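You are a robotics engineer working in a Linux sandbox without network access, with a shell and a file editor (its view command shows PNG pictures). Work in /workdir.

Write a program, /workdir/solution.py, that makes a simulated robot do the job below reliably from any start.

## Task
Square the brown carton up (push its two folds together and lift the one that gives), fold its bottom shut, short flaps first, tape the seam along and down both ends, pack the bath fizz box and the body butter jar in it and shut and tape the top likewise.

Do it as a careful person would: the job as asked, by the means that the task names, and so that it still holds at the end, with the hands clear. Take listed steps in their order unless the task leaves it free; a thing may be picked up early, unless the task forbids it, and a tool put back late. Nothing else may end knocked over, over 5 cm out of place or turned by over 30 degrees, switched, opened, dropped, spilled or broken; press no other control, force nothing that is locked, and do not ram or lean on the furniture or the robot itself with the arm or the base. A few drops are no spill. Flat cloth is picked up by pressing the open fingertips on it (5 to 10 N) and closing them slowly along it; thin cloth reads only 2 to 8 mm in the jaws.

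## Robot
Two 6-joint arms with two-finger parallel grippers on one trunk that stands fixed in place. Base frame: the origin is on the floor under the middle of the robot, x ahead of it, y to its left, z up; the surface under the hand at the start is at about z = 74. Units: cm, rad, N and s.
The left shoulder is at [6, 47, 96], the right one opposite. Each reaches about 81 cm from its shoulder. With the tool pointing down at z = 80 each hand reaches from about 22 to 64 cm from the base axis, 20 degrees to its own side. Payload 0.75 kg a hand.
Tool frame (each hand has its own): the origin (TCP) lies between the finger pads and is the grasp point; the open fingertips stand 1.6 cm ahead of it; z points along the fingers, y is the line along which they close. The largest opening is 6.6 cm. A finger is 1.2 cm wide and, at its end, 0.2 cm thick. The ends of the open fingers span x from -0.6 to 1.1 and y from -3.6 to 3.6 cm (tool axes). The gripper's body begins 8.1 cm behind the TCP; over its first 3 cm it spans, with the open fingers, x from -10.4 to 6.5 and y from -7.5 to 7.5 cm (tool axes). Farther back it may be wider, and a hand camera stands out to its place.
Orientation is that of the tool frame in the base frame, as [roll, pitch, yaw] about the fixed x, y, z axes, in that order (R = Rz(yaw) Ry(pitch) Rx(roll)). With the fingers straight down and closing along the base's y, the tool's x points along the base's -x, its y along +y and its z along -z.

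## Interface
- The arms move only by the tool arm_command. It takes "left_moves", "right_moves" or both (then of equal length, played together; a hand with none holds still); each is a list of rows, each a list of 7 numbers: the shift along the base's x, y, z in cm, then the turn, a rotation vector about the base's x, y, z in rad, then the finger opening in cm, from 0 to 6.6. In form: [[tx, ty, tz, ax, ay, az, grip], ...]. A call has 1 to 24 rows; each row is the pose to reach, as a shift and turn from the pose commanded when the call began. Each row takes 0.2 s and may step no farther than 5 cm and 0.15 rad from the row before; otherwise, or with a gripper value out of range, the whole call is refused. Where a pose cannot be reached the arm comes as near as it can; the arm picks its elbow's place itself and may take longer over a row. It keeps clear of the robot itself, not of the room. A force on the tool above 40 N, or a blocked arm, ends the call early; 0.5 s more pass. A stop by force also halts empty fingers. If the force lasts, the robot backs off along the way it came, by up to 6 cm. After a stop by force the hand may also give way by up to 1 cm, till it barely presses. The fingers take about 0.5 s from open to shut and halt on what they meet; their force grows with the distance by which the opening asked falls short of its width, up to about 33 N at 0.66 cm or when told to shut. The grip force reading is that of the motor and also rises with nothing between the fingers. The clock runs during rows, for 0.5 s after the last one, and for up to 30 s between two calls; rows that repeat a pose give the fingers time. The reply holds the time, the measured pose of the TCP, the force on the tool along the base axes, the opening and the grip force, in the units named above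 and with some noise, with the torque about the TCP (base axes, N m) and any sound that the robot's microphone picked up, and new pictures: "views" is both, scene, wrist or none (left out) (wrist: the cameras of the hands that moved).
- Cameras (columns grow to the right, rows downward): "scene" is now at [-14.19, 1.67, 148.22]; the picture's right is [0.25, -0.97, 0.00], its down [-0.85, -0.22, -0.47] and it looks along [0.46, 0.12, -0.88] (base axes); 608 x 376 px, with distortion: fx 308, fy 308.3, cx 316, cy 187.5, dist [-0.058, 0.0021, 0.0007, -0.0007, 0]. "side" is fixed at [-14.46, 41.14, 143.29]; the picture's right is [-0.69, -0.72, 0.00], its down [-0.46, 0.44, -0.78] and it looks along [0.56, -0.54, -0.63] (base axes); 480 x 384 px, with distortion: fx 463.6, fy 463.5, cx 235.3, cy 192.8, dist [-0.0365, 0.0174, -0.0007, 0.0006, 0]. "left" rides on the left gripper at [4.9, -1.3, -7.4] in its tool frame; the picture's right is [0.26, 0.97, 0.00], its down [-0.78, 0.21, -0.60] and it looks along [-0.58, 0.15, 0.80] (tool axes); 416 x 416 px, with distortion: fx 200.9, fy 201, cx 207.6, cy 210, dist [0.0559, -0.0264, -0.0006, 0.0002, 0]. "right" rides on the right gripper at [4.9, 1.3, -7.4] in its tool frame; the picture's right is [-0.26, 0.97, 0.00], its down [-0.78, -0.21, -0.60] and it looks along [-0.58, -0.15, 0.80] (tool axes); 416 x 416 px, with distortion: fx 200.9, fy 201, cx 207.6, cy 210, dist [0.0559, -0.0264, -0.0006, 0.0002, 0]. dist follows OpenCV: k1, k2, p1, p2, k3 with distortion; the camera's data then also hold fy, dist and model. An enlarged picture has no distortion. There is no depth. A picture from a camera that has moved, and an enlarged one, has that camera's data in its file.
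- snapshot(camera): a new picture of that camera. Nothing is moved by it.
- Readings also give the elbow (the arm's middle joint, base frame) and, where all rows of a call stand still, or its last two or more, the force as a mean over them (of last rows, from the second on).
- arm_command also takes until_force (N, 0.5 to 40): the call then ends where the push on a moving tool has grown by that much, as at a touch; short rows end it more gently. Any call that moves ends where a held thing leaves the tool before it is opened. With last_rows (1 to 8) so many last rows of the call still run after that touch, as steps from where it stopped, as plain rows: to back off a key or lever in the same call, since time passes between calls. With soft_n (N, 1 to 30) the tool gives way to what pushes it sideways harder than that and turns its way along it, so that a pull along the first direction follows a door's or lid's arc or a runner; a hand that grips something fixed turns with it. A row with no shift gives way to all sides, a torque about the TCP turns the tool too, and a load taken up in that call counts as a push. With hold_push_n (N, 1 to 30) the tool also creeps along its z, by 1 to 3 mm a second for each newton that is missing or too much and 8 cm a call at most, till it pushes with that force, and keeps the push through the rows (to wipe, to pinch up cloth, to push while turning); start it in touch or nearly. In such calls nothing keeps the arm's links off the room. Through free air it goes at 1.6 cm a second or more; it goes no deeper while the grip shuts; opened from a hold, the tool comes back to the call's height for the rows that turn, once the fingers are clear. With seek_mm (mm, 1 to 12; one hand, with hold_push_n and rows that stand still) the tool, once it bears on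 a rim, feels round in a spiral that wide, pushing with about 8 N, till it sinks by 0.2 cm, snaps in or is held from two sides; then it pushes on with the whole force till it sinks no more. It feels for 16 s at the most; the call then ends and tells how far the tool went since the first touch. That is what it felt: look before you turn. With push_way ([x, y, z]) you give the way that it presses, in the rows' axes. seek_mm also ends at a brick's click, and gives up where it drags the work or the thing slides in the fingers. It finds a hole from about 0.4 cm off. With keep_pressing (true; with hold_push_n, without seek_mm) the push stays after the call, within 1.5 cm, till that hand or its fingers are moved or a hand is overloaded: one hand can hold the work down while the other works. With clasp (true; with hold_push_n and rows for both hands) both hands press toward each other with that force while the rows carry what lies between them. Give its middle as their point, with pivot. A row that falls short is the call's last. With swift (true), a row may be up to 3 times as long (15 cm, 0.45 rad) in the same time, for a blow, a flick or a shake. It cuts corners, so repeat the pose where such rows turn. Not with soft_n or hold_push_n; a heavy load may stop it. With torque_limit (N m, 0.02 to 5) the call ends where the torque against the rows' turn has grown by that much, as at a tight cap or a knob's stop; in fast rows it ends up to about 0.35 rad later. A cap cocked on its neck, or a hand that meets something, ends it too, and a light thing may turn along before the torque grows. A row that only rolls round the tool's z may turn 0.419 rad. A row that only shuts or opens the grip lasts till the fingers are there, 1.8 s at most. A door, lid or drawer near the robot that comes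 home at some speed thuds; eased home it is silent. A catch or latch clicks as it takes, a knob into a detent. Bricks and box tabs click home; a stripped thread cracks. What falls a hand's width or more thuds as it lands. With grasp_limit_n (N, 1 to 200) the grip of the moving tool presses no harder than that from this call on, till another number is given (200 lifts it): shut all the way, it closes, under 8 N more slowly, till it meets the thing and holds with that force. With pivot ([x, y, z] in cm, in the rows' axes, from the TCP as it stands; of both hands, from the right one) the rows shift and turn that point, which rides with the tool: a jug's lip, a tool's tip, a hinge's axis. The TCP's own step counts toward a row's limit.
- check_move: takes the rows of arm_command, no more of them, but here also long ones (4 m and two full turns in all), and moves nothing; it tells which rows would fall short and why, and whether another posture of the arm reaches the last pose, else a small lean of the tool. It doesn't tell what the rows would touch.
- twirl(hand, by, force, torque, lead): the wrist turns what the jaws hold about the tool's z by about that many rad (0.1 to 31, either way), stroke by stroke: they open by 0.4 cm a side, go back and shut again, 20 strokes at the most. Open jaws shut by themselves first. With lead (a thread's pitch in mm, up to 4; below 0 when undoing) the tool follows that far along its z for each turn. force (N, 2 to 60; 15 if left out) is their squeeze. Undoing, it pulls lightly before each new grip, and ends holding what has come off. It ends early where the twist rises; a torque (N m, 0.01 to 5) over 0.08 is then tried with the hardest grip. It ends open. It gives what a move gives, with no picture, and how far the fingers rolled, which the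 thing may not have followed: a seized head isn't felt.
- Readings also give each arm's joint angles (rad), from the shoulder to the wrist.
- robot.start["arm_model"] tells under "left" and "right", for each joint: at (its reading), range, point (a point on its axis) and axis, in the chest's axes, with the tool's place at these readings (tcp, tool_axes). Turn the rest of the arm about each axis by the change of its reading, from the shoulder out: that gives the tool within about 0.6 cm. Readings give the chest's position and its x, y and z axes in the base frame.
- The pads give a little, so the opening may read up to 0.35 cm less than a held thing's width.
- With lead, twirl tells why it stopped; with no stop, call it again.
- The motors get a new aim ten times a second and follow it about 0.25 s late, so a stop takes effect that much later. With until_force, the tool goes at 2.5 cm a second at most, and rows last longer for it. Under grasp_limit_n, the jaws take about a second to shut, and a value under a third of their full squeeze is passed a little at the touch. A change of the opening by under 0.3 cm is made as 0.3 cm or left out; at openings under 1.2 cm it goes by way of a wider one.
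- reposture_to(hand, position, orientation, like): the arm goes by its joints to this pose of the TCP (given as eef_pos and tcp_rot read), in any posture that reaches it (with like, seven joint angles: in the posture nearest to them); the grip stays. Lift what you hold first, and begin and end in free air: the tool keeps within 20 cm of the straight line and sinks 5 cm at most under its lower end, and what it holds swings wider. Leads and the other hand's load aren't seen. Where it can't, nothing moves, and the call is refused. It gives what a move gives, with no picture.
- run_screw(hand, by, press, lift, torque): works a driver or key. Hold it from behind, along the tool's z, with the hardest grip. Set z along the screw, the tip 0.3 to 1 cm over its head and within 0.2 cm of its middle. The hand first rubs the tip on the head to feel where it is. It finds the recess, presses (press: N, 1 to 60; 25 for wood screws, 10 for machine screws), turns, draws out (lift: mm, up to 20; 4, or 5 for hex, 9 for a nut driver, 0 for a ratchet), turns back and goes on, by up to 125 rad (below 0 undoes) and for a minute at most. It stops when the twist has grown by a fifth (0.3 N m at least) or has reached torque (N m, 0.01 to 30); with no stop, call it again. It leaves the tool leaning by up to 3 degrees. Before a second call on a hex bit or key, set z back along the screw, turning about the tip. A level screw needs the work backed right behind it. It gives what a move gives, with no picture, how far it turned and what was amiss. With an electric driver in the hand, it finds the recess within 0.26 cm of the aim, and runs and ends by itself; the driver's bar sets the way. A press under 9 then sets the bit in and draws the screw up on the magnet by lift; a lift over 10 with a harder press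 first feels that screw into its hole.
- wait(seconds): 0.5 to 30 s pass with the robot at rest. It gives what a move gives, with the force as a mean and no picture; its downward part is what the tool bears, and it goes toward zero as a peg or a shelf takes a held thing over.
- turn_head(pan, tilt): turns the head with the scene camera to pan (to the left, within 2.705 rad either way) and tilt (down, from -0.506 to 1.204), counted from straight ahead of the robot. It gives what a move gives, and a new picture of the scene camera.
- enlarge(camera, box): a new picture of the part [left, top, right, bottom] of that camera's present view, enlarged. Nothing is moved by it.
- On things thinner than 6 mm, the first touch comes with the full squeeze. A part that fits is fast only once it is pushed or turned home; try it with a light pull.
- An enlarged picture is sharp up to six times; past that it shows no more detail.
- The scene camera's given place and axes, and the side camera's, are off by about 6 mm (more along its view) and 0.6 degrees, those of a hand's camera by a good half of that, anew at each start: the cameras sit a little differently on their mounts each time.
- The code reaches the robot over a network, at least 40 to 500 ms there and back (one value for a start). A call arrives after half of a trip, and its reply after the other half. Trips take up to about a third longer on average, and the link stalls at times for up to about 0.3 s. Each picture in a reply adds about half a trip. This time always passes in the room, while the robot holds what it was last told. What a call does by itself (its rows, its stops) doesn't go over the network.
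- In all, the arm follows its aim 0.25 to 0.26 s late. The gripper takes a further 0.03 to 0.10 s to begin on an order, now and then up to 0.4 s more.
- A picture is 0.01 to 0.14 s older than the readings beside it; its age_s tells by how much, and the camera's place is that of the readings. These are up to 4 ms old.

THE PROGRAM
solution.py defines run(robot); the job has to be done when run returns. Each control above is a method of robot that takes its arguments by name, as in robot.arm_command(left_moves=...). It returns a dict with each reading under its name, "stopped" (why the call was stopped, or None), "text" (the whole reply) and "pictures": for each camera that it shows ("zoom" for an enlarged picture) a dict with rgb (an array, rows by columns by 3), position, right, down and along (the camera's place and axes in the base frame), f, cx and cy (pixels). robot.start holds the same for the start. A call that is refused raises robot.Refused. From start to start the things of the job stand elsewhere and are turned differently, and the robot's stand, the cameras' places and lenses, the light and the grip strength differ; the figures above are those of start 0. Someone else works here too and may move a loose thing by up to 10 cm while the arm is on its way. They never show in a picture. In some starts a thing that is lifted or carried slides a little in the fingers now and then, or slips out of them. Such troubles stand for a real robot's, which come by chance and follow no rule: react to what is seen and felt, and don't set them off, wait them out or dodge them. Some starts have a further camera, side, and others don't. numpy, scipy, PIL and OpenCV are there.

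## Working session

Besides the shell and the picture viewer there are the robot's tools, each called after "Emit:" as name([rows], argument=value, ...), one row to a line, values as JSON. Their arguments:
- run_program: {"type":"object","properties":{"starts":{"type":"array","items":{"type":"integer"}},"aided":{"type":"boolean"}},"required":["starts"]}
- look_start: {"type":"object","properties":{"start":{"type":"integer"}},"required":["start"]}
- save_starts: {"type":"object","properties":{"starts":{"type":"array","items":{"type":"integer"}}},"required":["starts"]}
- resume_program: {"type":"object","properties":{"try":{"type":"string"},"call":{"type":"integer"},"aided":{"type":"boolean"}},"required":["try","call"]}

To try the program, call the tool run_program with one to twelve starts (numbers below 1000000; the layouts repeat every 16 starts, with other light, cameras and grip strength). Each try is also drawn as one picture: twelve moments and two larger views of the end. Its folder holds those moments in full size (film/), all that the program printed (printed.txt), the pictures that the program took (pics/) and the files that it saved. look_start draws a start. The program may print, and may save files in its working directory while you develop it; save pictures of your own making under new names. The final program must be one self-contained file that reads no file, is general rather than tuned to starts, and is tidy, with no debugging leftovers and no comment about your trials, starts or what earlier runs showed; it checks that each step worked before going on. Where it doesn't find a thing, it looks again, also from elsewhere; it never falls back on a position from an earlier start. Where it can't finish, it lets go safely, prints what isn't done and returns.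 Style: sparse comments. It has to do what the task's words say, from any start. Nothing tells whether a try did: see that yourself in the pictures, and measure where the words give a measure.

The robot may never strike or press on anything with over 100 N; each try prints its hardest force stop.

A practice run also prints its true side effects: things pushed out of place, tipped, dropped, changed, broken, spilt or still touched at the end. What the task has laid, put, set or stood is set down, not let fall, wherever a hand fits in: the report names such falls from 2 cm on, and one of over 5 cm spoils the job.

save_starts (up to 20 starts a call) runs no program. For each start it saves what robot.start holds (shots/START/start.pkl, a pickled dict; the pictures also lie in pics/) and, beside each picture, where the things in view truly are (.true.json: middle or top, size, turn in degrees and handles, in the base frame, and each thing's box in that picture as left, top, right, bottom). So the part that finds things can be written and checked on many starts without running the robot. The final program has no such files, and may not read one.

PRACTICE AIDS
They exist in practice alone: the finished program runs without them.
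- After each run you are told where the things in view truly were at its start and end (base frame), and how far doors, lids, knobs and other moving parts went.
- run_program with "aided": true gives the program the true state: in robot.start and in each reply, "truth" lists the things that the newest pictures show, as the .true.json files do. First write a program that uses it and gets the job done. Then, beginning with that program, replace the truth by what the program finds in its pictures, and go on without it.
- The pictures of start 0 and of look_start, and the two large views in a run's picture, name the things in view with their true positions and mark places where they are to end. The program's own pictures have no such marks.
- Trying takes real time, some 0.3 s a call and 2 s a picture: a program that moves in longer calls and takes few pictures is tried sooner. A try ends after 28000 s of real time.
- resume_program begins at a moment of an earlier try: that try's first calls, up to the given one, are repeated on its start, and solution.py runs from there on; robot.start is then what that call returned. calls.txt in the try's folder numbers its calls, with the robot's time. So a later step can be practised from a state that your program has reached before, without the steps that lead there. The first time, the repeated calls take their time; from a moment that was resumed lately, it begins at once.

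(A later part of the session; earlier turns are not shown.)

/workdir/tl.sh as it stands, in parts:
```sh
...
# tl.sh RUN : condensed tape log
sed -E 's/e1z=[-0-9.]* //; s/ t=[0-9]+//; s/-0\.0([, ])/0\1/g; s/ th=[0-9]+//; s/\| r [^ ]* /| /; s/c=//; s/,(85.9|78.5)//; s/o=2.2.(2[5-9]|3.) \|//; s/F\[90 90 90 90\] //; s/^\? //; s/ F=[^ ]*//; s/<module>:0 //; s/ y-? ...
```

Emit:
run_program(starts=[16,17,25,28,19,26], aided=true)

```text
start 16: the program ran to its end; ended at 262 s after 175 calls; force stops 0; side effects: none; picture: runs/067_start16/film.png
truly, at the start (base frame, cm): brown carton middle [34.3, -10.8, 74.2], turned -63.0 degrees; bath fizz box middle [46.1, 22.5, 77.4], turned -85.0 degrees; brown carton inside top [31.0, -12.4, 81.8], turned -63.0 degrees; body butter jar middle [37.0, 22.1, 77.6], turned -88.0 degrees; brown carton left bottom flap middle [26.1, -11.6, 74.8], turned to 0.0 degrees (shut 90.0, open 0.0); brown carton left wall middle [33.0, -8.1, 74.8], turned to 2.0 degrees (shut 90.0, open 0.0); brown carton front bottom flap middle [27.1, -14.4, 74.2], turned to 0.0 degrees (shut 90.0, open 0.0); brown carton back bottom flap middle [33.9, -27.8, 75.1], turned to 0.0 degrees (shut 90.0, open 0.0); brown carton back wall middle [41.1, -24.1, 75.1], turned to 178.0 degrees (shut 90.0, open 0.0); brown carton left top flap middle [39.9, -4.6, 74.8], turned to 0.0 degrees (shut 90.0, open 0.0); brown carton front top flap middle [41.6, -7.1, 74.2], turned to 0.0 degrees (shut 90.0, open 0.0); brown carton right bottom flap middle [35.6, -30.3, 74.4], turned to -0.0 degrees (shut 90.0, open 0.0); brown carton right wall middle [42.5, -26.8, 74.4], turned to 2.0 degrees (shut 90.0, open 0.0); brown carton back top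 flap middle [48.4, -20.4, 75.1], turned to 0.0 degrees (shut 90.0, open 0.0); brown carton right top flap middle [49.4, -23.3, 74.4], turned to -0.0 degrees (shut 90.0, open 0.0); order board middle [41.3, 22.3, 74.4], turned -88.0 degrees
truly, at the end (base frame, cm): brown carton middle [37.2, -1.4, 83.4], turned -120.0 degrees; bath fizz box middle [46.1, 22.5, 77.4], turned -85.0 degrees; brown carton inside top [30.6, -5.3, 87.2], turned -120.0 degrees; body butter jar middle [37.0, 22.1, 77.6], turned -88.0 degrees; brown carton left bottom flap middle [29.3, 0.4, 92.9], turned to 0.0 degrees (shut 90.0, open 0.0); brown carton back top flap middle [36.6, -18.6, 83.6], turned to 1.5 degrees (shut 90.0, open 0.0); brown carton back wall middle [29.5, -14.6, 83.6], turned to 119.4 degrees (shut 90.0, open 0.0); brown carton left wall middle [36.0, -3.5, 92.9], turned to 60.6 degrees (shut 90.0, open 0.0); brown carton left top flap middle [42.6, -7.4, 92.9], turned to 0.0 degrees (shut 90.0, open 0.0); brown carton front bottom flap middle [30.2, 2.7, 83.5], turned to 1.3 degrees (shut 90.0, open 0.0); brown carton back bottom flap middle [22.5, -10.4, 83.6], turned to 1.5 degrees (shut 90.0, open 0.0); order board middle [41.3, 22.3, 74.4], turned -88.0 degrees; brown carton right top flap middle [37.5, -16.3, 74.2], turned to 1.0 degrees (shut 90.0, open 0.0); brown carton right wall middle [30.8, -12.4, 74.2], turned to 60.6 degrees (shut 90.0, open 0.0); brown carton front top flap middle [44.2, -5.5, 83.5], turned to 1.4 degrees (shut 90.0, open 0.0); red tape gun middle [41.0, -48.0, 76.9], turned 10.0 degrees
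truly, parts that move: brown carton left bottom flap turns from 90 (shut) to 0 (open) degrees: 0 at the start, 0 to 0 on the way, 0 at the end; brown carton left wall turns from 90 (shut) to 0 (open) degrees: 2 at the start, 2 to 135 on the way, 60.6 at the end; brown carton front bottom flap turns from 90 (shut) to 0 (open) degrees: 0 at the start, 0 to 2.3 on the way, 1.3 at the end; brown carton back bottom flap turns from 90 (shut) to 0 (open) degrees: 0 at the start, 0 to 4.5 on the way, 1.5 at the end; brown carton back wall turns from 90 (shut) to 0 (open) degrees: 178 at the start, 45 to 178 on the way, 119.4 at the end; brown carton left top flap turns from 90 (shut) to 0 (open) degrees: 0 at the start, 0 to 0 on the way, 0 at the end; brown carton front top flap turns from 90 (shut) to 0 (open) degrees: 0 at the start, 0 to 2.3 on the way, 1.4 at the end; brown carton right bottom flap turns from 90 (shut) to 0 (open) degrees: -0 at the start, -0.6 to 1.3 on the way, 1.3 at the end
retry t=168 stand_up a wrist would have to flip over
retry t=240 stand_up the carton does not stand square in its place
retry t=252 stand_up the right hand cannot reach [ 48. -10. 102.]
FAILED in 2 stand_up Trouble('the right hand cannot reach [ 48. -10. 102.]')

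start 17: the program ran to its end; ended at 841 s after 549 calls; force stops 0; side effects: none; picture: runs/067_start17/film.png
truly, at the start (base frame, cm): bath fizz box middle [46.8, 29.2, 77.4], turned -102.0 degrees; brown carton inside top [37.0, 0.2, 81.8], turned 2.0 degrees; body butter jar middle [38.0, 31.6, 77.6], turned -105.0 degrees; brown carton left bottom flap middle [34.1, -3.9, 74.8], turned to 0.0 degrees (shut 90.0, open 0.0); brown carton front bottom flap middle [37.2, -4.2, 74.2], turned to 0.0 degrees (shut 90.0, open 0.0); brown carton left wall middle [33.9, 3.8, 74.8], turned to 2.0 degrees (shut 90.0, open 0.0); order board middle [42.1, 30.5, 74.4], turned -105.0 degrees; brown carton back bottom flap middle [52.1, -3.7, 75.1], turned to 0.0 degrees (shut 90.0, open 0.0); brown carton left top flap middle [33.7, 11.6, 74.8], turned to 0.0 degrees (shut 90.0, open 0.0); brown carton front top flap middle [36.6, 12.1, 74.2], turned to 0.0 degrees (shut 90.0, open 0.0); brown carton back wall middle [51.9, 4.4, 75.1], turned to 178.0 degrees (shut 90.0, open 0.0); brown carton right bottom flap middle [55.1, -3.2, 74.4], turned to -0.0 degrees (shut 90.0, open 0.0); brown carton back top flap middle [51.6, 12.5, 75.1], turned to 0.0 degrees (shut 90.0, open 0.0); brown carton right top flap middle [54.7, 12.2, 74.4], turned to -0.0 degrees (shut 90.0, open 0.0); red tape gun middle [41.0, -38.0, 76.9], turned 10.0 degrees
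truly, at the end (base frame, cm): bath fizz box middle [32.5, -5.9, 77.2], turned -17.0 degrees; brown carton inside top [36.2, -4.8, 74.8], turned -15.0 degrees; body butter jar middle [43.4, -5.5, 77.4], turned -152.0 degrees; brown carton front top flap middle [37.2, -1.1, 82.8], turned to 90.3 degrees (shut 90.0, open 0.0); brown carton left top flap middle [29.3, -3.2, 82.4], turned to 90.0 degrees (shut 90.0, open 0.0); red tape gun middle [40.0, -38.4, 76.9], turned 8.0 degrees; brown carton left wall middle [25.7, -2.1, 78.5], turned to 91.4 degrees (shut 90.0, open 0.0); order board middle [42.1, 30.5, 74.4], turned -105.0 degrees; brown carton back top flap middle [34.9, -8.5, 82.8], turned to 90.3 degrees (shut 90.0, open 0.0); brown carton right top flap middle [42.7, -6.4, 82.4], turned to 90.0 degrees (shut 90.0, open 0.0); brown carton left bottom flap middle [29.3, -3.2, 74.5], turned to 89.7 degrees (shut 90.0, open 0.0); brown carton front bottom flap middle [37.2, -1.1, 74.2], turned to 90.0 degrees (shut 90.0, open 0.0); brown carton back wall middle [33.9, -12.2, 78.5], turned to 88.6 degrees (shut 90.0, open 0.0); brown carton right wall middle [46.4, -7.5, 78.5], turned to 91.4 degrees (shut 90.0, open 0.0); brown carton back bottom flap middle [34.9, -8.5, 74.2], turned to 90.0 degrees (shut 90.0, open 0.0); brown carton right bottom flap middle [42.7, -6.4, 74.5], turned to 89.7 degrees (shut 90.0, open 0.0)
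truly, parts that move: brown carton left bottom flap turns from 90 (shut) to 0 (open) degrees: 0 at the start, 0 to 102 on the way, 89.7 at the end; brown carton front bottom flap turns from 90 (shut) to 0 (open) degrees: 0 at the start, -100.9 to 90.1 on the way, 90 at the end; brown carton left wall turns from 90 (shut) to 0 (open) degrees: 2 at the start, 2 to 135 on the way, 91.4 at the end; brown carton back bottom flap turns from 90 (shut) to 0 (open) degrees: 0 at the start, -103.4 to 90.3 on the way, 90 at the end; brown carton left top flap turns from 90 (shut) to 0 (open) degrees: 0 at the start, 0 to 104.9 on the way, 90 at the end; brown carton front top flap turns from 90 (shut) to 0 (open) degrees: 0 at the start, -104.1 to 90.3 on the way, 90.3 at the end; brown carton back wall turns from 90 (shut) to 0 (open) degrees: 178 at the start, 45 to 178 on the way, 88.6 at the end; brown carton right bottom flap turns from 90 (shut) to 0 (open) degrees: -0 at the start, -0.1 to 106.5 on the way, 89.7 at the end
retry t=745 tape the roller has caught
done

start 25: the program ran to its end; ended at 853 s after 481 calls; force stops 0; side effects: none; picture: runs/067_start25/film.png
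truly, at the start (base frame, cm): brown carton middle [40.0, -9.6, 74.2], turned -92.0 degrees; bath fizz box middle [46.8, 14.5, 77.4], turned -94.0 degrees; brown carton inside top [36.3, -9.4, 81.8], turned -92.0 degrees; body butter jar middle [37.8, 15.7, 77.6], turned -97.0 degrees; brown carton back bottom flap middle [31.3, -24.2, 75.1], turned to 0.0 degrees (shut 90.0, open 0.0); brown carton front bottom flap middle [31.8, -9.3, 74.2], turned to 0.0 degrees (shut 90.0, open 0.0); brown carton left bottom flap middle [32.3, -6.3, 74.8], turned to 0.0 degrees (shut 90.0, open 0.0); brown carton back wall middle [39.4, -24.5, 75.1], turned to 178.0 degrees (shut 90.0, open 0.0); order board middle [42.0, 15.1, 74.4], turned -97.0 degrees; brown carton left wall middle [40.1, -6.5, 74.8], turned to 2.0 degrees (shut 90.0, open 0.0); brown carton back top flap middle [47.6, -24.8, 75.1], turned to 0.0 degrees (shut 90.0, open 0.0); brown carton front top flap middle [48.1, -9.9, 74.2], turned to 0.0 degrees (shut 90.0, open 0.0); brown carton left top flap middle [47.8, -6.8, 74.8], turned to 0.0 degrees (shut 90.0, open 0.0); carton leaflet middle [70.5, -12.5, 87.3], turned -100.0 degrees
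truly, at the end (base frame, cm): brown carton middle [38.9, 0.1, 78.5], turned -14.0 degrees; bath fizz box middle [33.0, -8.7, 77.2], turned -16.0 degrees; brown carton inside top [37.0, -7.3, 74.8], turned -14.0 degrees; body butter jar middle [43.1, -7.4, 77.4], turned -130.0 degrees; red tape gun middle [40.9, -53.0, 76.9], turned 9.0 degrees; brown carton front top flap middle [38.0, -3.6, 82.8], turned to 90.3 degrees (shut 90.0, open 0.0); brown carton left top flap middle [30.1, -5.6, 82.4], turned to 90.0 degrees (shut 90.0, open 0.0); order board middle [42.0, 15.1, 74.4], turned -97.0 degrees; brown carton left wall middle [26.5, -4.6, 78.5], turned to 91.5 degrees (shut 90.0, open 0.0); brown carton back top flap middle [35.7, -10.9, 82.8], turned to 90.2 degrees (shut 90.0, open 0.0); brown carton right top flap middle [43.5, -8.9, 82.4], turned to 90.0 degrees (shut 90.0, open 0.0); brown carton left bottom flap middle [30.1, -5.6, 74.5], turned to 89.7 degrees (shut 90.0, open 0.0); brown carton front bottom flap middle [38.0, -3.6, 74.2], turned to 90.0 degrees (shut 90.0, open 0.0)
truly, parts that move: brown carton back bottom flap turns from 90 (shut) to 0 (open) degrees: 0 at the start, -96.5 to 90.3 on the way, 90 at the end; brown carton front bottom flap turns from 90 (shut) to 0 (open) degrees: 0 at the start, -95.1 to 90.3 on the way, 90 at the end; brown carton left bottom flap turns from 90 (shut) to 0 (open) degrees: 0 at the start, 0 to 91.9 on the way, 89.7 at the end; brown carton back wall turns from 90 (shut) to 0 (open) degrees: 178 at the start, 45 to 178 on the way, 88.5 at the end; brown carton left wall turns from 90 (shut) to 0 (open) degrees: 2 at the start, 2 to 135 on the way, 91.5 at the end; brown carton back top flap turns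 from 90 (shut) to 0 (open) degrees: 0 at the start, -96.8 to 90.3 on the way, 90.2 at the end; brown carton front top flap turns from 90 (shut) to 0 (open) degrees: 0 at the start, -95.1 to 90.3 on the way, 90.3 at the end; brown carton left top flap turns from 90 (shut) to 0 (open) degrees: 0 at the start, 0 to 101.2 on the way, 90 at the end
retry t=361 tape the roller has caught
done

start 28: the program ran to its end; ended at 1029 s after 629 calls; force stops 0; side effects: order carton front top is still touched; order gun is still touched; picture: runs/067_start28/film.png
truly, at the start (base frame, cm): brown carton middle [34.7, -2.0, 74.2], turned -87.0 degrees; bath fizz box middle [46.5, 24.6, 77.4], turned -86.0 degrees; brown carton inside top [31.0, -2.2, 81.8], turned -87.0 degrees; body butter jar middle [37.4, 24.4, 77.6], turned -89.0 degrees; brown carton back wall middle [35.6, -16.9, 75.1], turned to 178.0 degrees (shut 90.0, open 0.0); brown carton back bottom flap middle [27.4, -17.4, 75.1], turned to 0.0 degrees (shut 90.0, open 0.0); brown carton back top flap middle [43.7, -16.5, 75.1], turned to 0.0 degrees (shut 90.0, open 0.0); brown carton left wall middle [34.6, 1.0, 74.8], turned to 2.0 degrees (shut 90.0, open 0.0); brown carton front bottom flap middle [26.6, -2.4, 74.2], turned to 0.0 degrees (shut 90.0, open 0.0); brown carton left bottom flap middle [26.9, 0.6, 74.8], turned to 0.0 degrees (shut 90.0, open 0.0); brown carton front top flap middle [42.9, -1.5, 74.2], turned to 0.0 degrees (shut 90.0, open 0.0); brown carton left top flap middle [42.3, 1.5, 74.8], turned to 0.0 degrees (shut 90.0, open 0.0); order board middle [41.7, 24.5, 74.4], turned -89.0 degrees; red tape gun middle [41.0, -43.0, 76.9], turned 10.0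 degrees; carton leaflet middle [73.2, -5.2, 87.3], turned -96.0 degrees
truly, at the end (base frame, cm): brown carton middle [36.2, 3.4, 78.5], turned -21.0 degrees; bath fizz box middle [29.5, -5.0, 77.2], turned -14.0 degrees; brown carton inside top [33.5, -3.8, 74.8], turned -21.0 degrees; body butter jar middle [41.2, -4.5, 77.6], turned -114.0 degrees; brown carton left top flap middle [27.3, -1.3, 82.4], turned to 90.0 degrees (shut 90.0, open 0.0); brown carton left wall middle [23.7, -0.1, 78.5], turned to 87.9 degrees (shut 90.0, open 0.0); brown carton front top flap middle [34.8, -0.2, 82.8], turned to 90.3 degrees (shut 90.0, open 0.0); brown carton back top flap middle [32.6, -7.6, 82.8], turned to 90.0 degrees (shut 90.0, open 0.0); red tape gun middle [45.4, -8.4, 96.3], turned -24.0 degrees; brown carton left bottom flap middle [27.3, -1.3, 74.5], turned to 89.7 degrees (shut 90.0, open 0.0); brown carton back wall middle [31.2, -11.1, 78.5], turned to 92.1 degrees (shut 90.0, open 0.0); brown carton front bottom flap middle [34.8, -0.2, 74.2], turned to 90.0 degrees (shut 90.0, open 0.0); brown carton back bottom flap middle [32.6, -7.6, 74.2], turned to 90.0 degrees (shut 90.0, open 0.0); brown carton right top flap middle [40.1, -6.4, 82.4], turned to 90.0 degrees (shut 90.0, open 0.0); brown carton right wall middle [43.7, -7.7, 78.5], turned to 87.9 degrees (shut 90.0, open 0.0); order board middle [41.7, 24.5, 74.4], turned -89.0 degrees
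truly, parts that move: brown carton back wall turns from 90 (shut) to 0 (open) degrees: 178 at the start, 45 to 178 on the way, 92.1 at the end; brown carton back bottom flap turns from 90 (shut) to 0 (open) degrees: 0 at the start, -98.8 to 90.3 on the way, 90 at the end; brown carton back top flap turns from 90 (shut) to 0 (open) degrees: 0 at the start, -97.6 to 90.4 on the way, 90 at the end; brown carton left wall turns from 90 (shut) to 0 (open) degrees: 2 at the start, 2 to 135 on the way, 87.9 at the end; brown carton front bottom flap turns from 90 (shut) to 0 (open) degrees: 0 at the start, -98.5 to 90.3 on the way, 90 at the end; brown carton left bottom flap turns from 90 (shut) to 0 (open) degrees: 0 at the start, 0 to 95.4 on the way, 89.7 at the end; brown carton front top flap turns from 90 (shut) to 0 (open) degrees: 0 at the start, -99.9 to 90.3 on the way, 90.3 at the end; brown carton left top flap turns from 90 (shut) to 0 (open) degrees: 0 at the start, 0 to 103.5 on the way, 90 at the end
retry t=468 turn_over the carton does not stand square in its place
retry t=808 tape the strip of tape is not whole
retry t=896 tape the strip of tape is not whole
retry t=984 tape the strip of tape is not whole
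FAILED in 17 tape Trouble('the roller has caught')

start 19: the program ran to its end; ended at 768 s after 488 calls; force stops 1, the hardest at 40 N; side effects: none; picture: runs/067_start19/film.png
truly, at the start (base frame, cm): brown carton middle [36.5, -13.0, 74.2], turned -90.0 degrees; bath fizz box middle [44.8, 18.5, 77.4], turned -87.0 degrees; brown carton inside top [32.7, -13.0, 81.8], turned -90.0 degrees; body butter jar middle [35.7, 18.5, 77.6], turned -90.0 degrees; brown carton back wall middle [36.5, -28.0, 75.1], turned to 178.0 degrees (shut 90.0, open 0.0); brown carton back bottom flap middle [28.3, -28.0, 75.1], turned to 0.0 degrees (shut 90.0, open 0.0); brown carton right wall middle [36.5, -31.0, 74.4], turned to 2.0 degrees (shut 90.0, open 0.0); brown carton back top flap middle [44.6, -28.0, 75.1], turned to 0.0 degrees (shut 90.0, open 0.0); brown carton right bottom flap middle [28.7, -31.0, 74.4], turned to -0.0 degrees (shut 90.0, open 0.0); brown carton right top flap middle [44.2, -31.0, 74.4], turned to -0.0 degrees (shut 90.0, open 0.0); brown carton left wall middle [36.5, -10.0, 74.8], turned to 2.0 degrees (shut 90.0, open 0.0); order board middle [40.0, 18.5, 74.4], turned -90.0 degrees; brown carton front bottom flap middle [28.3, -13.0, 74.2], turned to 0.0 degrees (shut 90.0, open 0.0); brown carton left bottom flap middle [28.7, -10.0, 74.8], turned to 0.0 degrees (shut 90.0, open 0.0); brown carton front top flap middle [44.6, -13.0, 74.2], turned to 0.0 degrees (shut 90.0, open 0.0); brown carton left top flap middle [44.2, -10.0, 74.8], turned to 0.0 degrees (shut 90.0, open 0.0)
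truly, at the end (base frame, cm): brown carton middle [37.7, 3.5, 78.5], turned -33.0 degrees; bath fizz box middle [45.5, 18.2, 77.4], turned -84.0 degrees; brown carton inside top [33.5, -2.9, 74.8], turned -33.0 degrees; body butter jar middle [35.7, 18.5, 77.6], turned -90.0 degrees; brown carton left top flap middle [24.3, 3.1, 86.2], turned to -0.1 degrees (shut 90.0, open 0.0); brown carton front top flap middle [37.6, 3.5, 86.6], turned to 1.3 degrees (shut 90.0, open 0.0); brown carton back top flap middle [29.0, -9.0, 86.6], turned to 1.4 degrees (shut 90.0, open 0.0); brown carton right top flap middle [42.2, -8.6, 86.2], turned to 0.2 degrees (shut 90.0, open 0.0); brown carton left wall middle [24.3, 3.1, 78.5], turned to 91.4 degrees (shut 90.0, open 0.0); brown carton back wall middle [28.9, -9.1, 78.5], turned to 88.6 degrees (shut 90.0, open 0.0); order board middle [40.0, 18.5, 74.4], turned -90.0 degrees; brown carton left bottom flap middle [27.5, 0.9, 74.5], turned to 89.7 degrees (shut 90.0, open 0.0); brown carton right wall middle [42.2, -8.7, 78.5], turned to 91.4 degrees (shut 90.0, open 0.0); red tape gun middle [40.4, -48.0, 76.9], turned 8.0 degrees; brown carton front bottom flap middle [35.6, 0.3, 74.2], turned to 90.0 degrees (shut 90.0, open 0.0); brown carton back bottom flap middle [31.0, -5.9, 74.2], turned to 90.0 degrees (shut 90.0, open 0.0)
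truly, parts that move: brown carton back wall turns from 90 (shut) to 0 (open) degrees: 178 at the start, 45 to 178 on the way, 88.6 at the end; brown carton back bottom flap turns from 90 (shut) to 0 (open) degrees: 0 at the start, -100.8 to 90.3 on the way, 90 at the end; brown carton right wall turns from 90 (shut) to 0 (open) degrees: 2 at the start, 2 to 135 on the way, 91.4 at the end; brown carton back top flap turns from 90 (shut) to 0 (open) degrees: 0 at the start, -3.3 to 2.8 on the way, 1.4 at the end; brown carton right bottom flap turns from 90 (shut) to 0 (open) degrees: -0 at the start, -0 to 111.3 on the way, 89.7 at the end; brown carton right top flap turns from 90 (shut) to 0 (open) degrees: -0 at the start, -0 to 0.2 on the way, 0.2 at the end; brown carton left wall turns from 90 (shut) to 0 (open) degrees: 2 at the start, 2 to 135 on the way, 91.4 at the end; brown carton front bottom flap turns from 90 (shut) to 0 (open) degrees: 0 at the start, -90.4 to 90.3 on the way, 90 at the end
retry t=191 stand_up the carton does not stand square in its place
retry t=401 tape the roller has caught
retry t=569 turn_over the carton does not stand square in its place
retry t=649 turn_over the carton does not stand square in its place
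retry t=684 turn_over stopped in row 3 (left hand): the force on the tool passed its limit a
FAILED in 9 turn_over Trouble('the carton does not stand square in its place')

start 26: the program ran to its end; ended at 754 s after 444 calls; force stops 0; side effects: none; picture: runs/067_start26/film.png
truly, at the start (base frame, cm): brown carton middle [39.7, -0.7, 74.2], turned -105.0 degrees; bath fizz box middle [43.1, 32.3, 77.4], turned 78.0 degrees; brown carton inside top [36.1, 0.2, 81.8], turned -105.0 degrees; body butter jar middle [51.8, 29.9, 77.6], turned 75.0 degrees; brown carton back wall middle [35.9, -15.2, 75.1], turned to 178.0 degrees (shut 90.0, open 0.0); brown carton back bottom flap middle [28.0, -13.1, 75.1], turned to 0.0 degrees (shut 90.0, open 0.0); brown carton front bottom flap middle [31.8, 1.4, 74.2], turned to 0.0 degrees (shut 90.0, open 0.0); brown carton left wall middle [40.4, 2.2, 74.8], turned to 2.0 degrees (shut 90.0, open 0.0); brown carton left bottom flap middle [33.0, 4.2, 74.8], turned to 0.0 degrees (shut 90.0, open 0.0); brown carton right bottom flap middle [27.6, -16.1, 74.4], turned to -0.0 degrees (shut 90.0, open 0.0); order board middle [47.7, 31.0, 74.4], turned 75.0 degrees; brown carton back top flap middle [43.8, -17.3, 75.1], turned to 0.0 degrees (shut 90.0, open 0.0); brown carton front top flap middle [47.6, -2.8, 74.2], turned to 0.0 degrees (shut 90.0, open 0.0); brown carton left top flap middle [47.9, 0.3, 74.8], turned to 0.0 degrees (shut 90.0, open 0.0); brown carton right top flap middle [42.6, -20.1, 74.4], turned to -0.0 degrees (shut 90.0, open 0.0); red tape gun middle [46.0, -43.0, 76.9], turned 10.0 degrees
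truly, at the end (base frame, cm): bath fizz box middle [30.9, -3.2, 77.2], turned 170.0 degrees; brown carton inside top [34.9, -2.2, 74.8], turned -16.0 degrees; body butter jar middle [41.7, -2.3, 77.6], turned 70.0 degrees; brown carton front top flap middle [36.0, 1.5, 82.8], turned to 90.3 degrees (shut 90.0, open 0.0); brown carton left top flap middle [28.4, -0.3, 82.4], turned to 90.0 degrees (shut 90.0, open 0.0); red tape gun middle [45.4, -43.0, 76.9], turned 12.0 degrees; brown carton left wall middle [24.8, 0.7, 78.5], turned to 89.0 degrees (shut 90.0, open 0.0); brown carton back top flap middle [34.1, -6.0, 82.8], turned to 90.3 degrees (shut 90.0, open 0.0); brown carton right top flap middle [41.6, -4.2, 82.4], turned to 90.0 degrees (shut 90.0, open 0.0); brown carton left bottom flap middle [28.4, -0.3, 74.5], turned to 89.7 degrees (shut 90.0, open 0.0); brown carton front bottom flap middle [36.0, 1.5, 74.2], turned to 90.0 degrees (shut 90.0, open 0.0); order board middle [47.7, 31.0, 74.4], turned 75.0 degrees; brown carton back wall middle [33.0, -9.7, 78.5], turned to 91.0 degrees (shut 90.0, open 0.0); brown carton right wall middle [45.3, -5.2, 78.5], turned to 89.0 degrees (shut 90.0, open 0.0); brown carton back bottom flap middle [34.1, -6.0, 74.2], turned to 90.0 degrees (shut 90.0, open 0.0); brown carton right bottom flap middle [41.6, -4.2, 74.5], turned to 89.7 degrees (shut 90.0, open 0.0)
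truly, parts that move: brown carton back wall turns from 90 (shut) to 0 (open) degrees: 178 at the start, 45 to 178 on the way, 91 at the end; brown carton back bottom flap turns from 90 (shut) to 0 (open) degrees: 0 at the start, -98.5 to 90.5 on the way, 90 at the end; brown carton front bottom flap turns from 90 (shut) to 0 (open) degrees: 0 at the start, -97 to 90.3 on the way, 90 at the end; brown carton left wall turns from 90 (shut) to 0 (open) degrees: 2 at the start, 2 to 135 on the way, 89 at the end; brown carton left bottom flap turns from 90 (shut) to 0 (open) degrees: 0 at the start, 0 to 98.8 on the way, 89.7 at the end; brown carton right bottom flap turns from 90 (shut) to 0 (open) degrees: -0 at the start, -0 to 103.7 on the way, 89.7 at the end; brown carton back top flap turns from 90 (shut) to 0 (open) degrees: 0 at the start, -97.8 to 90.6 on the way, 90.3 at the end; brown carton front top flap turns from 90 (shut) to 0 (open) degrees: 0 at the start, -97.2 to 90.3 on the way, 90.3 at the end
done
```

```bash
cd /workdir && awk '/== 2 /,0' runs/067_start16/log.txt | sed -E 's/e1z=[-0-9.]* //; s/-0\.0/0/g' | cut -c1-200 | head -90
```

```text
== 2 stand_up
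SEE carton stand_up:2 35,-8,2,-2,0,0,0,0 err 0.1,-0.1,0.4,-0.9 F0,0,0,0 m=0.97,0.02,0.11
roll_over:2 t=122 c=34.8,-7.7,84.8 y2 th=87 | l 27.9,20.0,105.9 e=-0.1,0.0,0.5 F=1,-1,-7 | r 27.9,-28.6,106.0 e=-0.1,-0.2,0.5 F=1,0,-7 
SEE carton roll_over:3 35,-8,2,-2,0,0,0,0 err 0.1,-0.1,0.4,-1.0 F0,0,0,0 m=0.97,0.02,0.10
roll_over:21 t=125 c=34.8,-7.7,84.8 y2 th=87 | l 46.2,12.8,101.4 e=-0.1,0.1,-0.2 F=-0,-1,5 
roll_over:21 t=130 c=34.8,-7.7,84.9 y2 th=87 | l 32.2,7.1,102.2 e=-0.1,0.1,-0.1 F=-1,-2,4 | r 33.4,-22.8,102.3 e=-0.1,-0.1,0 F=2,2,4 
SEE carton roll_over:22 35,-8,2,-2,0,0,0,0 err 0.1,-0.1,0.4,-1.0 F0,0,0,0 m=0.97,0.02,0.11
roll_over:23 t=133 c=34.8,-7.7,84.9 y2 th=87 | l 32.5,3.5,88.7 e=0.1,0,0.4 F=-4,5,7 | r 33.4,-19.0,88.4 e=0.1,0.2,0.1 F=-5,-2,6 
roll_over:24 t=134 c=34.8,-7.7,84.9 y2 th=87 | l 32.4,3.5,88.1 e=-0.1,0,-0.2 F=-1,2,4 | r 33.3,-19.2,88.3 e=-0.1,0.0,0 F=-5,-0,6 
roll_over:25 t=135 c=34.8,-7.7,84.9 y2 th=87 | l 32.5,1.3,88.3 e=0,0.0,0 F=-4,7,6 | r 33.5,-17.0,88.2 e=0.2,-0.1,-0.1 F=-5,-3,6 
squeeze:3 t=136 c=34.8,-7.9,84.9 y2 th=88 | l 32.6,0.4,88.1 e=0,0,-0.2 F=-6,7,5 | r 33.4,-16.1,88.2 e=0.2,0.0,-0.1 F=-6,-3,6 
squeeze:3 t=136 c=34.9,-8.0,84.9 y2 th=90 | l 32.7,0.3,88.1 e=0.1,0.0,-0.2 F=-6,9,6 | r 33.5,-16.0,88.2 e=0.3,-0.1,-0.1 F=-6,-6,6 
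squeeze:3 t=137 c=35.0,-7.9,84.9 y2 th=90 | l 32.9,0.2,88.1 e=0.2,0.2,-0.2 F=-8,15,7 | r 33.7,-16.0,88.2 e=0.5,-0.3,-0.1 F=-4,-8,4 
squeeze:3 t=138 c=35.2,-7.9,84.9 y1 th=90 | l 33.0,0.2,88.1 e=0.4,0.4,-0.2 F=-8,19,7 | r 33.8,-16.0,88.2 e=0.6,-0.5,-0.1 F=-5,-14,6 
roll_over:29 t=139 c=35.0,-8.0,87.6 y1 th=91 | l 33.0,0.2,90.8 e=0.3,0.4,-0.5 F=7,1,-10 | r 33.6,-16.1,91.1 e=0.4,-0.5,-0.2 F=7,-6,-10 
roll_over:31 t=141 c=34.5,-7.4,92.2 y-8 th=84 pitch=-29 | l 35.3,0.9,96.3 e=0.8,0.4,-0.1 F=-1,6,-8 | r 33.9,-15.1,96.2 e=0.1,-0.3,-0.2 F=7,-4,-9 
roll_over:31 t=143 c=35.6,-7.4,90.7 y-14 th=79 pitch=-38 | l 37.0,1.0,96.0 e=0.5,0.3,-0.2 F=-8,9,4 | r 34.2,-14.7,95.8 e=0.0,-0.2,-0.4 F=1,-4,4 
roll_over:31 t=145 c=40.2,-10.7,83.8 y-14 th=58 | l 37.8,0.7,88.8 e=0.0,0.1,-0.4 F=-10,8,5 | r 34.1,-14.3,89.4 e=0.1,0,0.2 F=-5,-4,9 
roll_over:34 t=146 c=40.3,-10.9,83.5 y-15 th=56 | l 38.0,0.7,88.3 e=0.3,0.1,-0.3 F=-7,6,5 | r 34.3,-14.3,89.0 e=0.3,0,0.3 F=-4,-4,9 
SEE carton roll_over:38 38,-8,23,-31,0,0,0,0 err -2.2,2.5,37.8,-3.2 F0,0,0,0 WRONG ROLL m=0.87,0.04,0.12
roll_over:43 t=153 c=38.6,-7.9,83.5 y1 th=51 | l 32.1,4.0,88.3 e=0.4,0.2,-0.3 F=-7,9,6 | r 34.0,-13.3,88.7 e=0.1,0.1,0.1 F=-6,-6,8 
SEE carton roll_over:38 37,-5,25,-33,0,0,0,0 err -1.5,2.9,24.3,-6.5 F0,0,0,0 WRONG ROLL m=0.87,0.07,0.10
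roll_over:43 t=159 c=37.2,-7.7,83.4 y10 th=59 | l 25.6,4.3,88.6 e=0.0,-0.1,0 F=-6,6,5 | r 34.1,-16.6,88.7 e=0.3,0.0,0.1 F=-2,-2,8 
SEE carton roll_over:38 35,-5,22,-40,0,0,0,0 err -1.8,3.0,11.8,9.3 F0,0,0,0 WRONG ROLL m=0.89,0.08,0.11
roll_over:43 t=164 c=37.2,-7.7,83.4 y10 th=59 | l 19.1,5.9,88.7 e=0.0,-0.1,0.1 F=-6,4,6 | r 34.2,-21.3,88.7 e=0.3,0.1,0.1 F=-2,0,9 
SEE carton roll_over:38 36,-5,21,-39,0,0,0,0 err -1.5,3.2,10.9,8.3 F0,0,0,0 WRONG ROLL m=0.90,0.08,0.12
roll_over:43 t=168 c=37.2,-7.7,83.4 y10 th=59 | l 13.4,7.9,89.2 e=-0.1,0.0,0.0 F=-0,-0,4 | r 33.5,-27.1,89.0 e=0.2,0,0.4 F=-1,1,9  SHORT row 15 (row 15: the arm would meet the robot's body; short by 0
RETRY 
    ok=_move(self,paths,*a,**k); cstate(self,caller(),tuple(paths)); return ok
  File "solution.py", line 261, in move
    rows = self.plan(paths, min(speed, 20), min(spin, 0.65), free)
  File "solution.py", line 248, in plan
    for row in self.stretch(dict(q), last, speed, spin, free):
               ~~~~~~~~~~~~^^^^^^^^^^^^^^^^^^^^^^^^^^^^^^^^^^
  File "solution.py", line 237, in stretch
    raise Trouble('a wrist would have to flip over')
<run_path>.Trouble: a wrist would have to flip over

retreat:-730 t=169 c=37.2,-7.7,83.4 y10 th=59 | l 13.4,7.9,89.2 e=-0.1,0.0,0.0 F=0,1,4  SHORT row 1 (row 1: the arm would meet the robot's body; short by 0.3 cm and 0.0 rad)
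retreat:-729 t=171 c=37.2,-7.7,83.4 y10 th=59 | l 15.6,11.3,102.8 e=-0.2,0.3,-0.2 F=-1,-1,-7 
retreat:-730 t=172 c=37.2,-7.7,83.4 y10 th=59 | r 32.6,-28.4,89.4 e=0,0,0.0 F=6,2,5  SHORT row 4 (row 4: the arm would meet the robot's body; short by 1.3 cm and 0.0 rad)
retreat:-729 t=174 c=37.2,-7.7,83.4 y10 th=59 | r 30.7,-30.5,102.8 e=-0.4,-0.2,-0.2 F=1,-1,-8 
retreat:-725 t=178 c=37.2,-7.7,83.4 y10 th=59 | l 41.4,5.7,105.0 e=-0.1,-0.1,0.0 F=4,1,-5 
retreat:-725 t=182 c=37.2,-7.7,83.4 y10 th=59 | l 27.8,20.0,105.5 e=-0.2,0,0.1 F=1,0,-7 
retreat:-725 t=184 c=37.2,-7.7,83.4 y10 th=59 | r 43.3,-37.5,103.2 e=0.0,0.1,0.1 F=-7,-3,-2 
retreat:-725 t=188 c=37.2,-7.7,83.4 y10 th=59 | r 27.8,-28.7,105.3 e=-0.2,-0.1,-0.2 F=-7,-5,-6 
SEE carton stand_up:2 36,-4,21,-38,0,0,0,0 err -1.5,3.2,10.6,7.6 F0,0,0,0 WRONG ROLL m=0.89,0.08,0.12
roll_over:2 t=189 c=37.2,-7.7,83.4 y10 th=59 | l 27.7,19.9,105.6 e=-0.4,-0.1,0.2 F=0,-2,-6 | r 27.7,-28.6,105.3 e=-0.3,0,-0.1 F=-6,-5,-7 
SEE carton roll_over:3 36,-5,21,-39,0,0,0,0 err -1.5,3.1,10.7,7.9 F0,0,0,0 WRONG ROLL m=0.90,0.08,0.12
roll_over:21 t=192 c=37.2,-7.7,83.4 y10 th=59 | l 42.0,13.5,98.8 e=-0.2,0,-0.1 F=-0,-2,6 | r 56.7,-28.0,110.3 e=0,-0.1,0 F=-7,-4,-1 
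roll_over:21 t=198 c=37.2,-7.7,83.4 y10 th=59 | l 33.4,10.6,101.8 e=-0.2,0.0,-0.1 F=1,-3,6 | r 44.3,-17.2,101.6 e=0.1,-0.1,-0.3 F=-12,-1,1 
SEE carton roll_over:22 36,-4,21,-39,0,0,0,0 err -1.5,3.2,11.0,8.3 F0,0,0,0 WRONG ROLL m=0.90,0.08,0.12
roll_over:23 t=200 c=37.2,-7.7,83.4 y10 th=59 | l 35.0,7.2,88.3 e=0.2,-0.1,0.3 F=-2,4,7 | r 43.0,-13.7,87.8 e=0.0,0.2,-0.1 F=-10,-3,5 
roll_over:24 t=201 c=37.2,-7.7,83.4 y10 th=59 | l 34.9,7.4,87.6 e=0,0.0,-0.3 F=2,-2,5 | r 43.0,-13.8,87.8 e=0.0,0.1,-0.1 F=3,1,1 
roll_over:25 t=202 c=37.0,-6.8,83.1 y14 th=56 | l 35.8,5.2,87.7 e=0.1,0,-0.2 F=-4,6,7 | r 42.2,-11.8,87.7 e=0,-0.1,-0.2 F=6,1,-4 
squeeze:3 t=203 c=37.0,-7.1,83.1 y18 th=56 | l 35.7,4.4,87.5 e=-0.3,-0.1,-0.3 F=-7,8,6 | r 42.3,-11.4,87.7 e=0.4,-0.5,-0.2 F=12,-1,-6 
squeeze:3 t=204 c=37.0,-7.2,83.2 y20 th=56 | l 35.7,4.1,87.5 e=-0.4,-0.1,-0.4 F=-8,10,6 | r 42.3,-11.3,87.7 e=0.5,-0.5,-0.2 F=10,-3,-5 
squeeze:3 t=204 c=37.0,-7.2,83.2 y20 th=56 pitch=-2 | l 35.8,4.0,87.3 e=-0.3,0,-0.6 F=-9,14,6 | r 42.4,-11.3,87.7 e=0.6,-0.7,-0.2 F=9,-6,-3 
squeeze:3 t=205 c=37.1,-7.2,83.2 y20 th=56 pitch=-2 | l 35.9,4.0,87.2 e=-0.3,0.1,-0.7 F=-12,16,6 | r 42.4,-11.3,87.7 e=0.7,-0.9,-0.2 F=11,-7,-5 
roll_over:29 t=207 c=36.6,-5.8,85.4 y20 th=76 | l 35.9,3.9,90.1 e=-0.3,0.0,-0.7 F=3,0,-12 | r 42.4,-11.1,90.9 e=0.7,-0.7,0 F=12,-4,-7 
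roll_over:31 t=208 c=35.6,-6.2,85.7 y9 th=77 | l 36.6,3.2,90.5 e=-0.2,0.1,-0.4 F=-10,10,6 | r 40.2,-12.7,91.0 e=0.8,-0.6,0.1 F=12,-4,-9 
roll_over:31 t=209 c=34.5,-6.7,85.7 y-3 th=78 | l 37.3,2.3,90.5 e=-0.1,0.3,-0.4 F=-10,11,5 | r 37.6,-13.8,91.2 e=0.9,-0.5,0.3 F=9,-6,-9 
roll_over:31 t=210 c=33.1,-7.9,84.2 y-15 th=70 | l 37.8,1.0,88.8 e=0.1,0.4,-0.4 F=-10,10,5 | r 34.8,-14.6,89.4 e=0.7,-0.3,0.2 F=4,-4,7 
roll_over:34 t=211 c=33.2,-7.7,84.1 y-15 th=68 | l 38.2,1.1,88.4 e=0.4,0.5,-0.2 F=-9,13,6 | r 34.8,-14.4,89.2 e=0.7,-0.1,0.6 F=-4,-8,11 
SEE carton roll_over:38 31,-7,54,21,0,0,0,0 err -2.6,1.1,69.4,-0.8 F0,0,0,0 WRONG ROLL m=0.91,0.02,0.19
roll_over:43 t=217 c=34.9,-6.4,83.9 y-40 th=62 | l 43.7,0.7,88.1 e=0.9,1.0,-0.5 F=-10,14,5 | r 33.2,-13.2,88.7 e=0.6,-0.3,0.1 F=-5,-10,9 
SEE carton roll_over:38 33,-6,56,-2,0,0,0,0 err -2.3,0.6,95.5,-26.4 F0,0,0,0 WRONG ROLL m=0.91,0.04,0.18
roll_over:43 t=220 c=34.2,-7.1,84.0 y-42 th=58 | l 43.4,-0.6,88.0 e=0.3,0.7,-0.6 F=-12,14,6 | r 32.4,-13.2,88.7 e=0.5,-0.2,0.1 F=-5,-9,9 
SEE carton roll_over:38 32,-6,42,-10,0,0,0,0 err -2.1,1.5,83.9,-22.2 F0,0,0,0 WRONG ROLL m=0.89,0.03,0.15
roll_over:43 t=224 c=34.0,-8.2,83.8 y-35 th=57 | l 42.1,-1.3,87.8 e=-0.2,0.4,-0.9 F=-3,4,3 | r 33.1,-13.6,88.8 e=0.4,0.1,0.2 F=-3,-5,10 
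SEE carton roll_over:38 32,-6,40,-13,0,0,0,0 err -1.7,1.8,75.5,-19.9 F0,0,0,0 WRONG ROLL m=0.87,0.03,0.15
roll_over:43 t=227 c=33.5,-7.8,83.7 y-31 th=58 | l 41.0,0.0,88.2 e=0.4,0.5,-0.6 F=5,1,3 | r 33.3,-13.8,88.8 e=-0.1,0.3,0.2 F=-6,-4,9 
roll_over:45 t=229 c=33.4,-8.0,83.5 y-30 th=61 | l 41.8,2.5,87.8 e=-0.2,0.2,-1.0 F=16,-10,-9 | r 31.5,-16.5,88.7 e=0.0,0.1,0.0 F=2,5,5 
roll_over:46 t=231 c=33.4,-8.0,83.5 y-30 th=61 | l 46.0,4.7,103.5 e=0,0.2,-0.4 F=-22,10,-1 | r 29.1,-19.7,104.1 e=0.1,0.1,0.2 F=0,1,-9 
roll_over:47 t=234 c=33.4,-8.0,83.5 y-30 th=61 | l 60.7,0,121.2 e=-0.1,0,0.2 F=14,-12,-0 | r 34.3,-20.5,101.4 e=0.0,0.0,0.2 F=-7,-4,-1 
roll_over:47 t=240 c=33.4,-8.0,83.5 y-30 th=61 | l 27.9,20.1,106.1 e=-0.1,0.1,0.7 F=8,-9,5 | r 28.0,-28.5,105.5 e=0,0.1,0 F=-7,-3,-6 
SEE carton roll_over:48 31,-7,68,13,0,0,0,0 err -2.0,1.2,98.0,-16.1 F0,0,0,0 WRONG ROLL m=0.93,0.04,0.22
RETRY last):
  File "solution.py", line 896, in persist
    return step()
  File "solution.py", line 1135, in stand_up
    self.roll_over(LYING, goal, vec(-2, 0, 3.5), 90, {'left': (0, 0, 0, 0), 'right': (0, 0, 0, 0)}, 14)
    ~~~~~~~~~~~~~~^^^^^^^^^^^^^^^^^^^^^^^^^^^^^^^^^^^^^^^^^^^^^^^^^^^^^^^^^^^^^^^^^^^^^^^^^^^^^^^^^^^^^
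  File "solution.py", line 1128, in roll_over
    raise Trouble('the carton does not stand square in its place')
<run_path>.Trouble: the carton does not stand square in its place

retreat:-730 t=244 c=33.4,-8.0,83.5 y-30 th=61 | l 27.6,20.2,110.2 e=-0.2,0,0.1 F=-6,9,-8 
retreat:-729 t=244 c=33.4,-8.0,83.5 y-30 th=61 | l 27.6,20.1,110.2 e=-0.2,0,0.1 F=-6,7,-9 
retreat:-730 t=246 c=33.4,-8.0,83.5 y-30 th=61 | r 27.8,-29.7,109.7 e=-0.1,-0.1,0.3 F=-0,2,-6 
```

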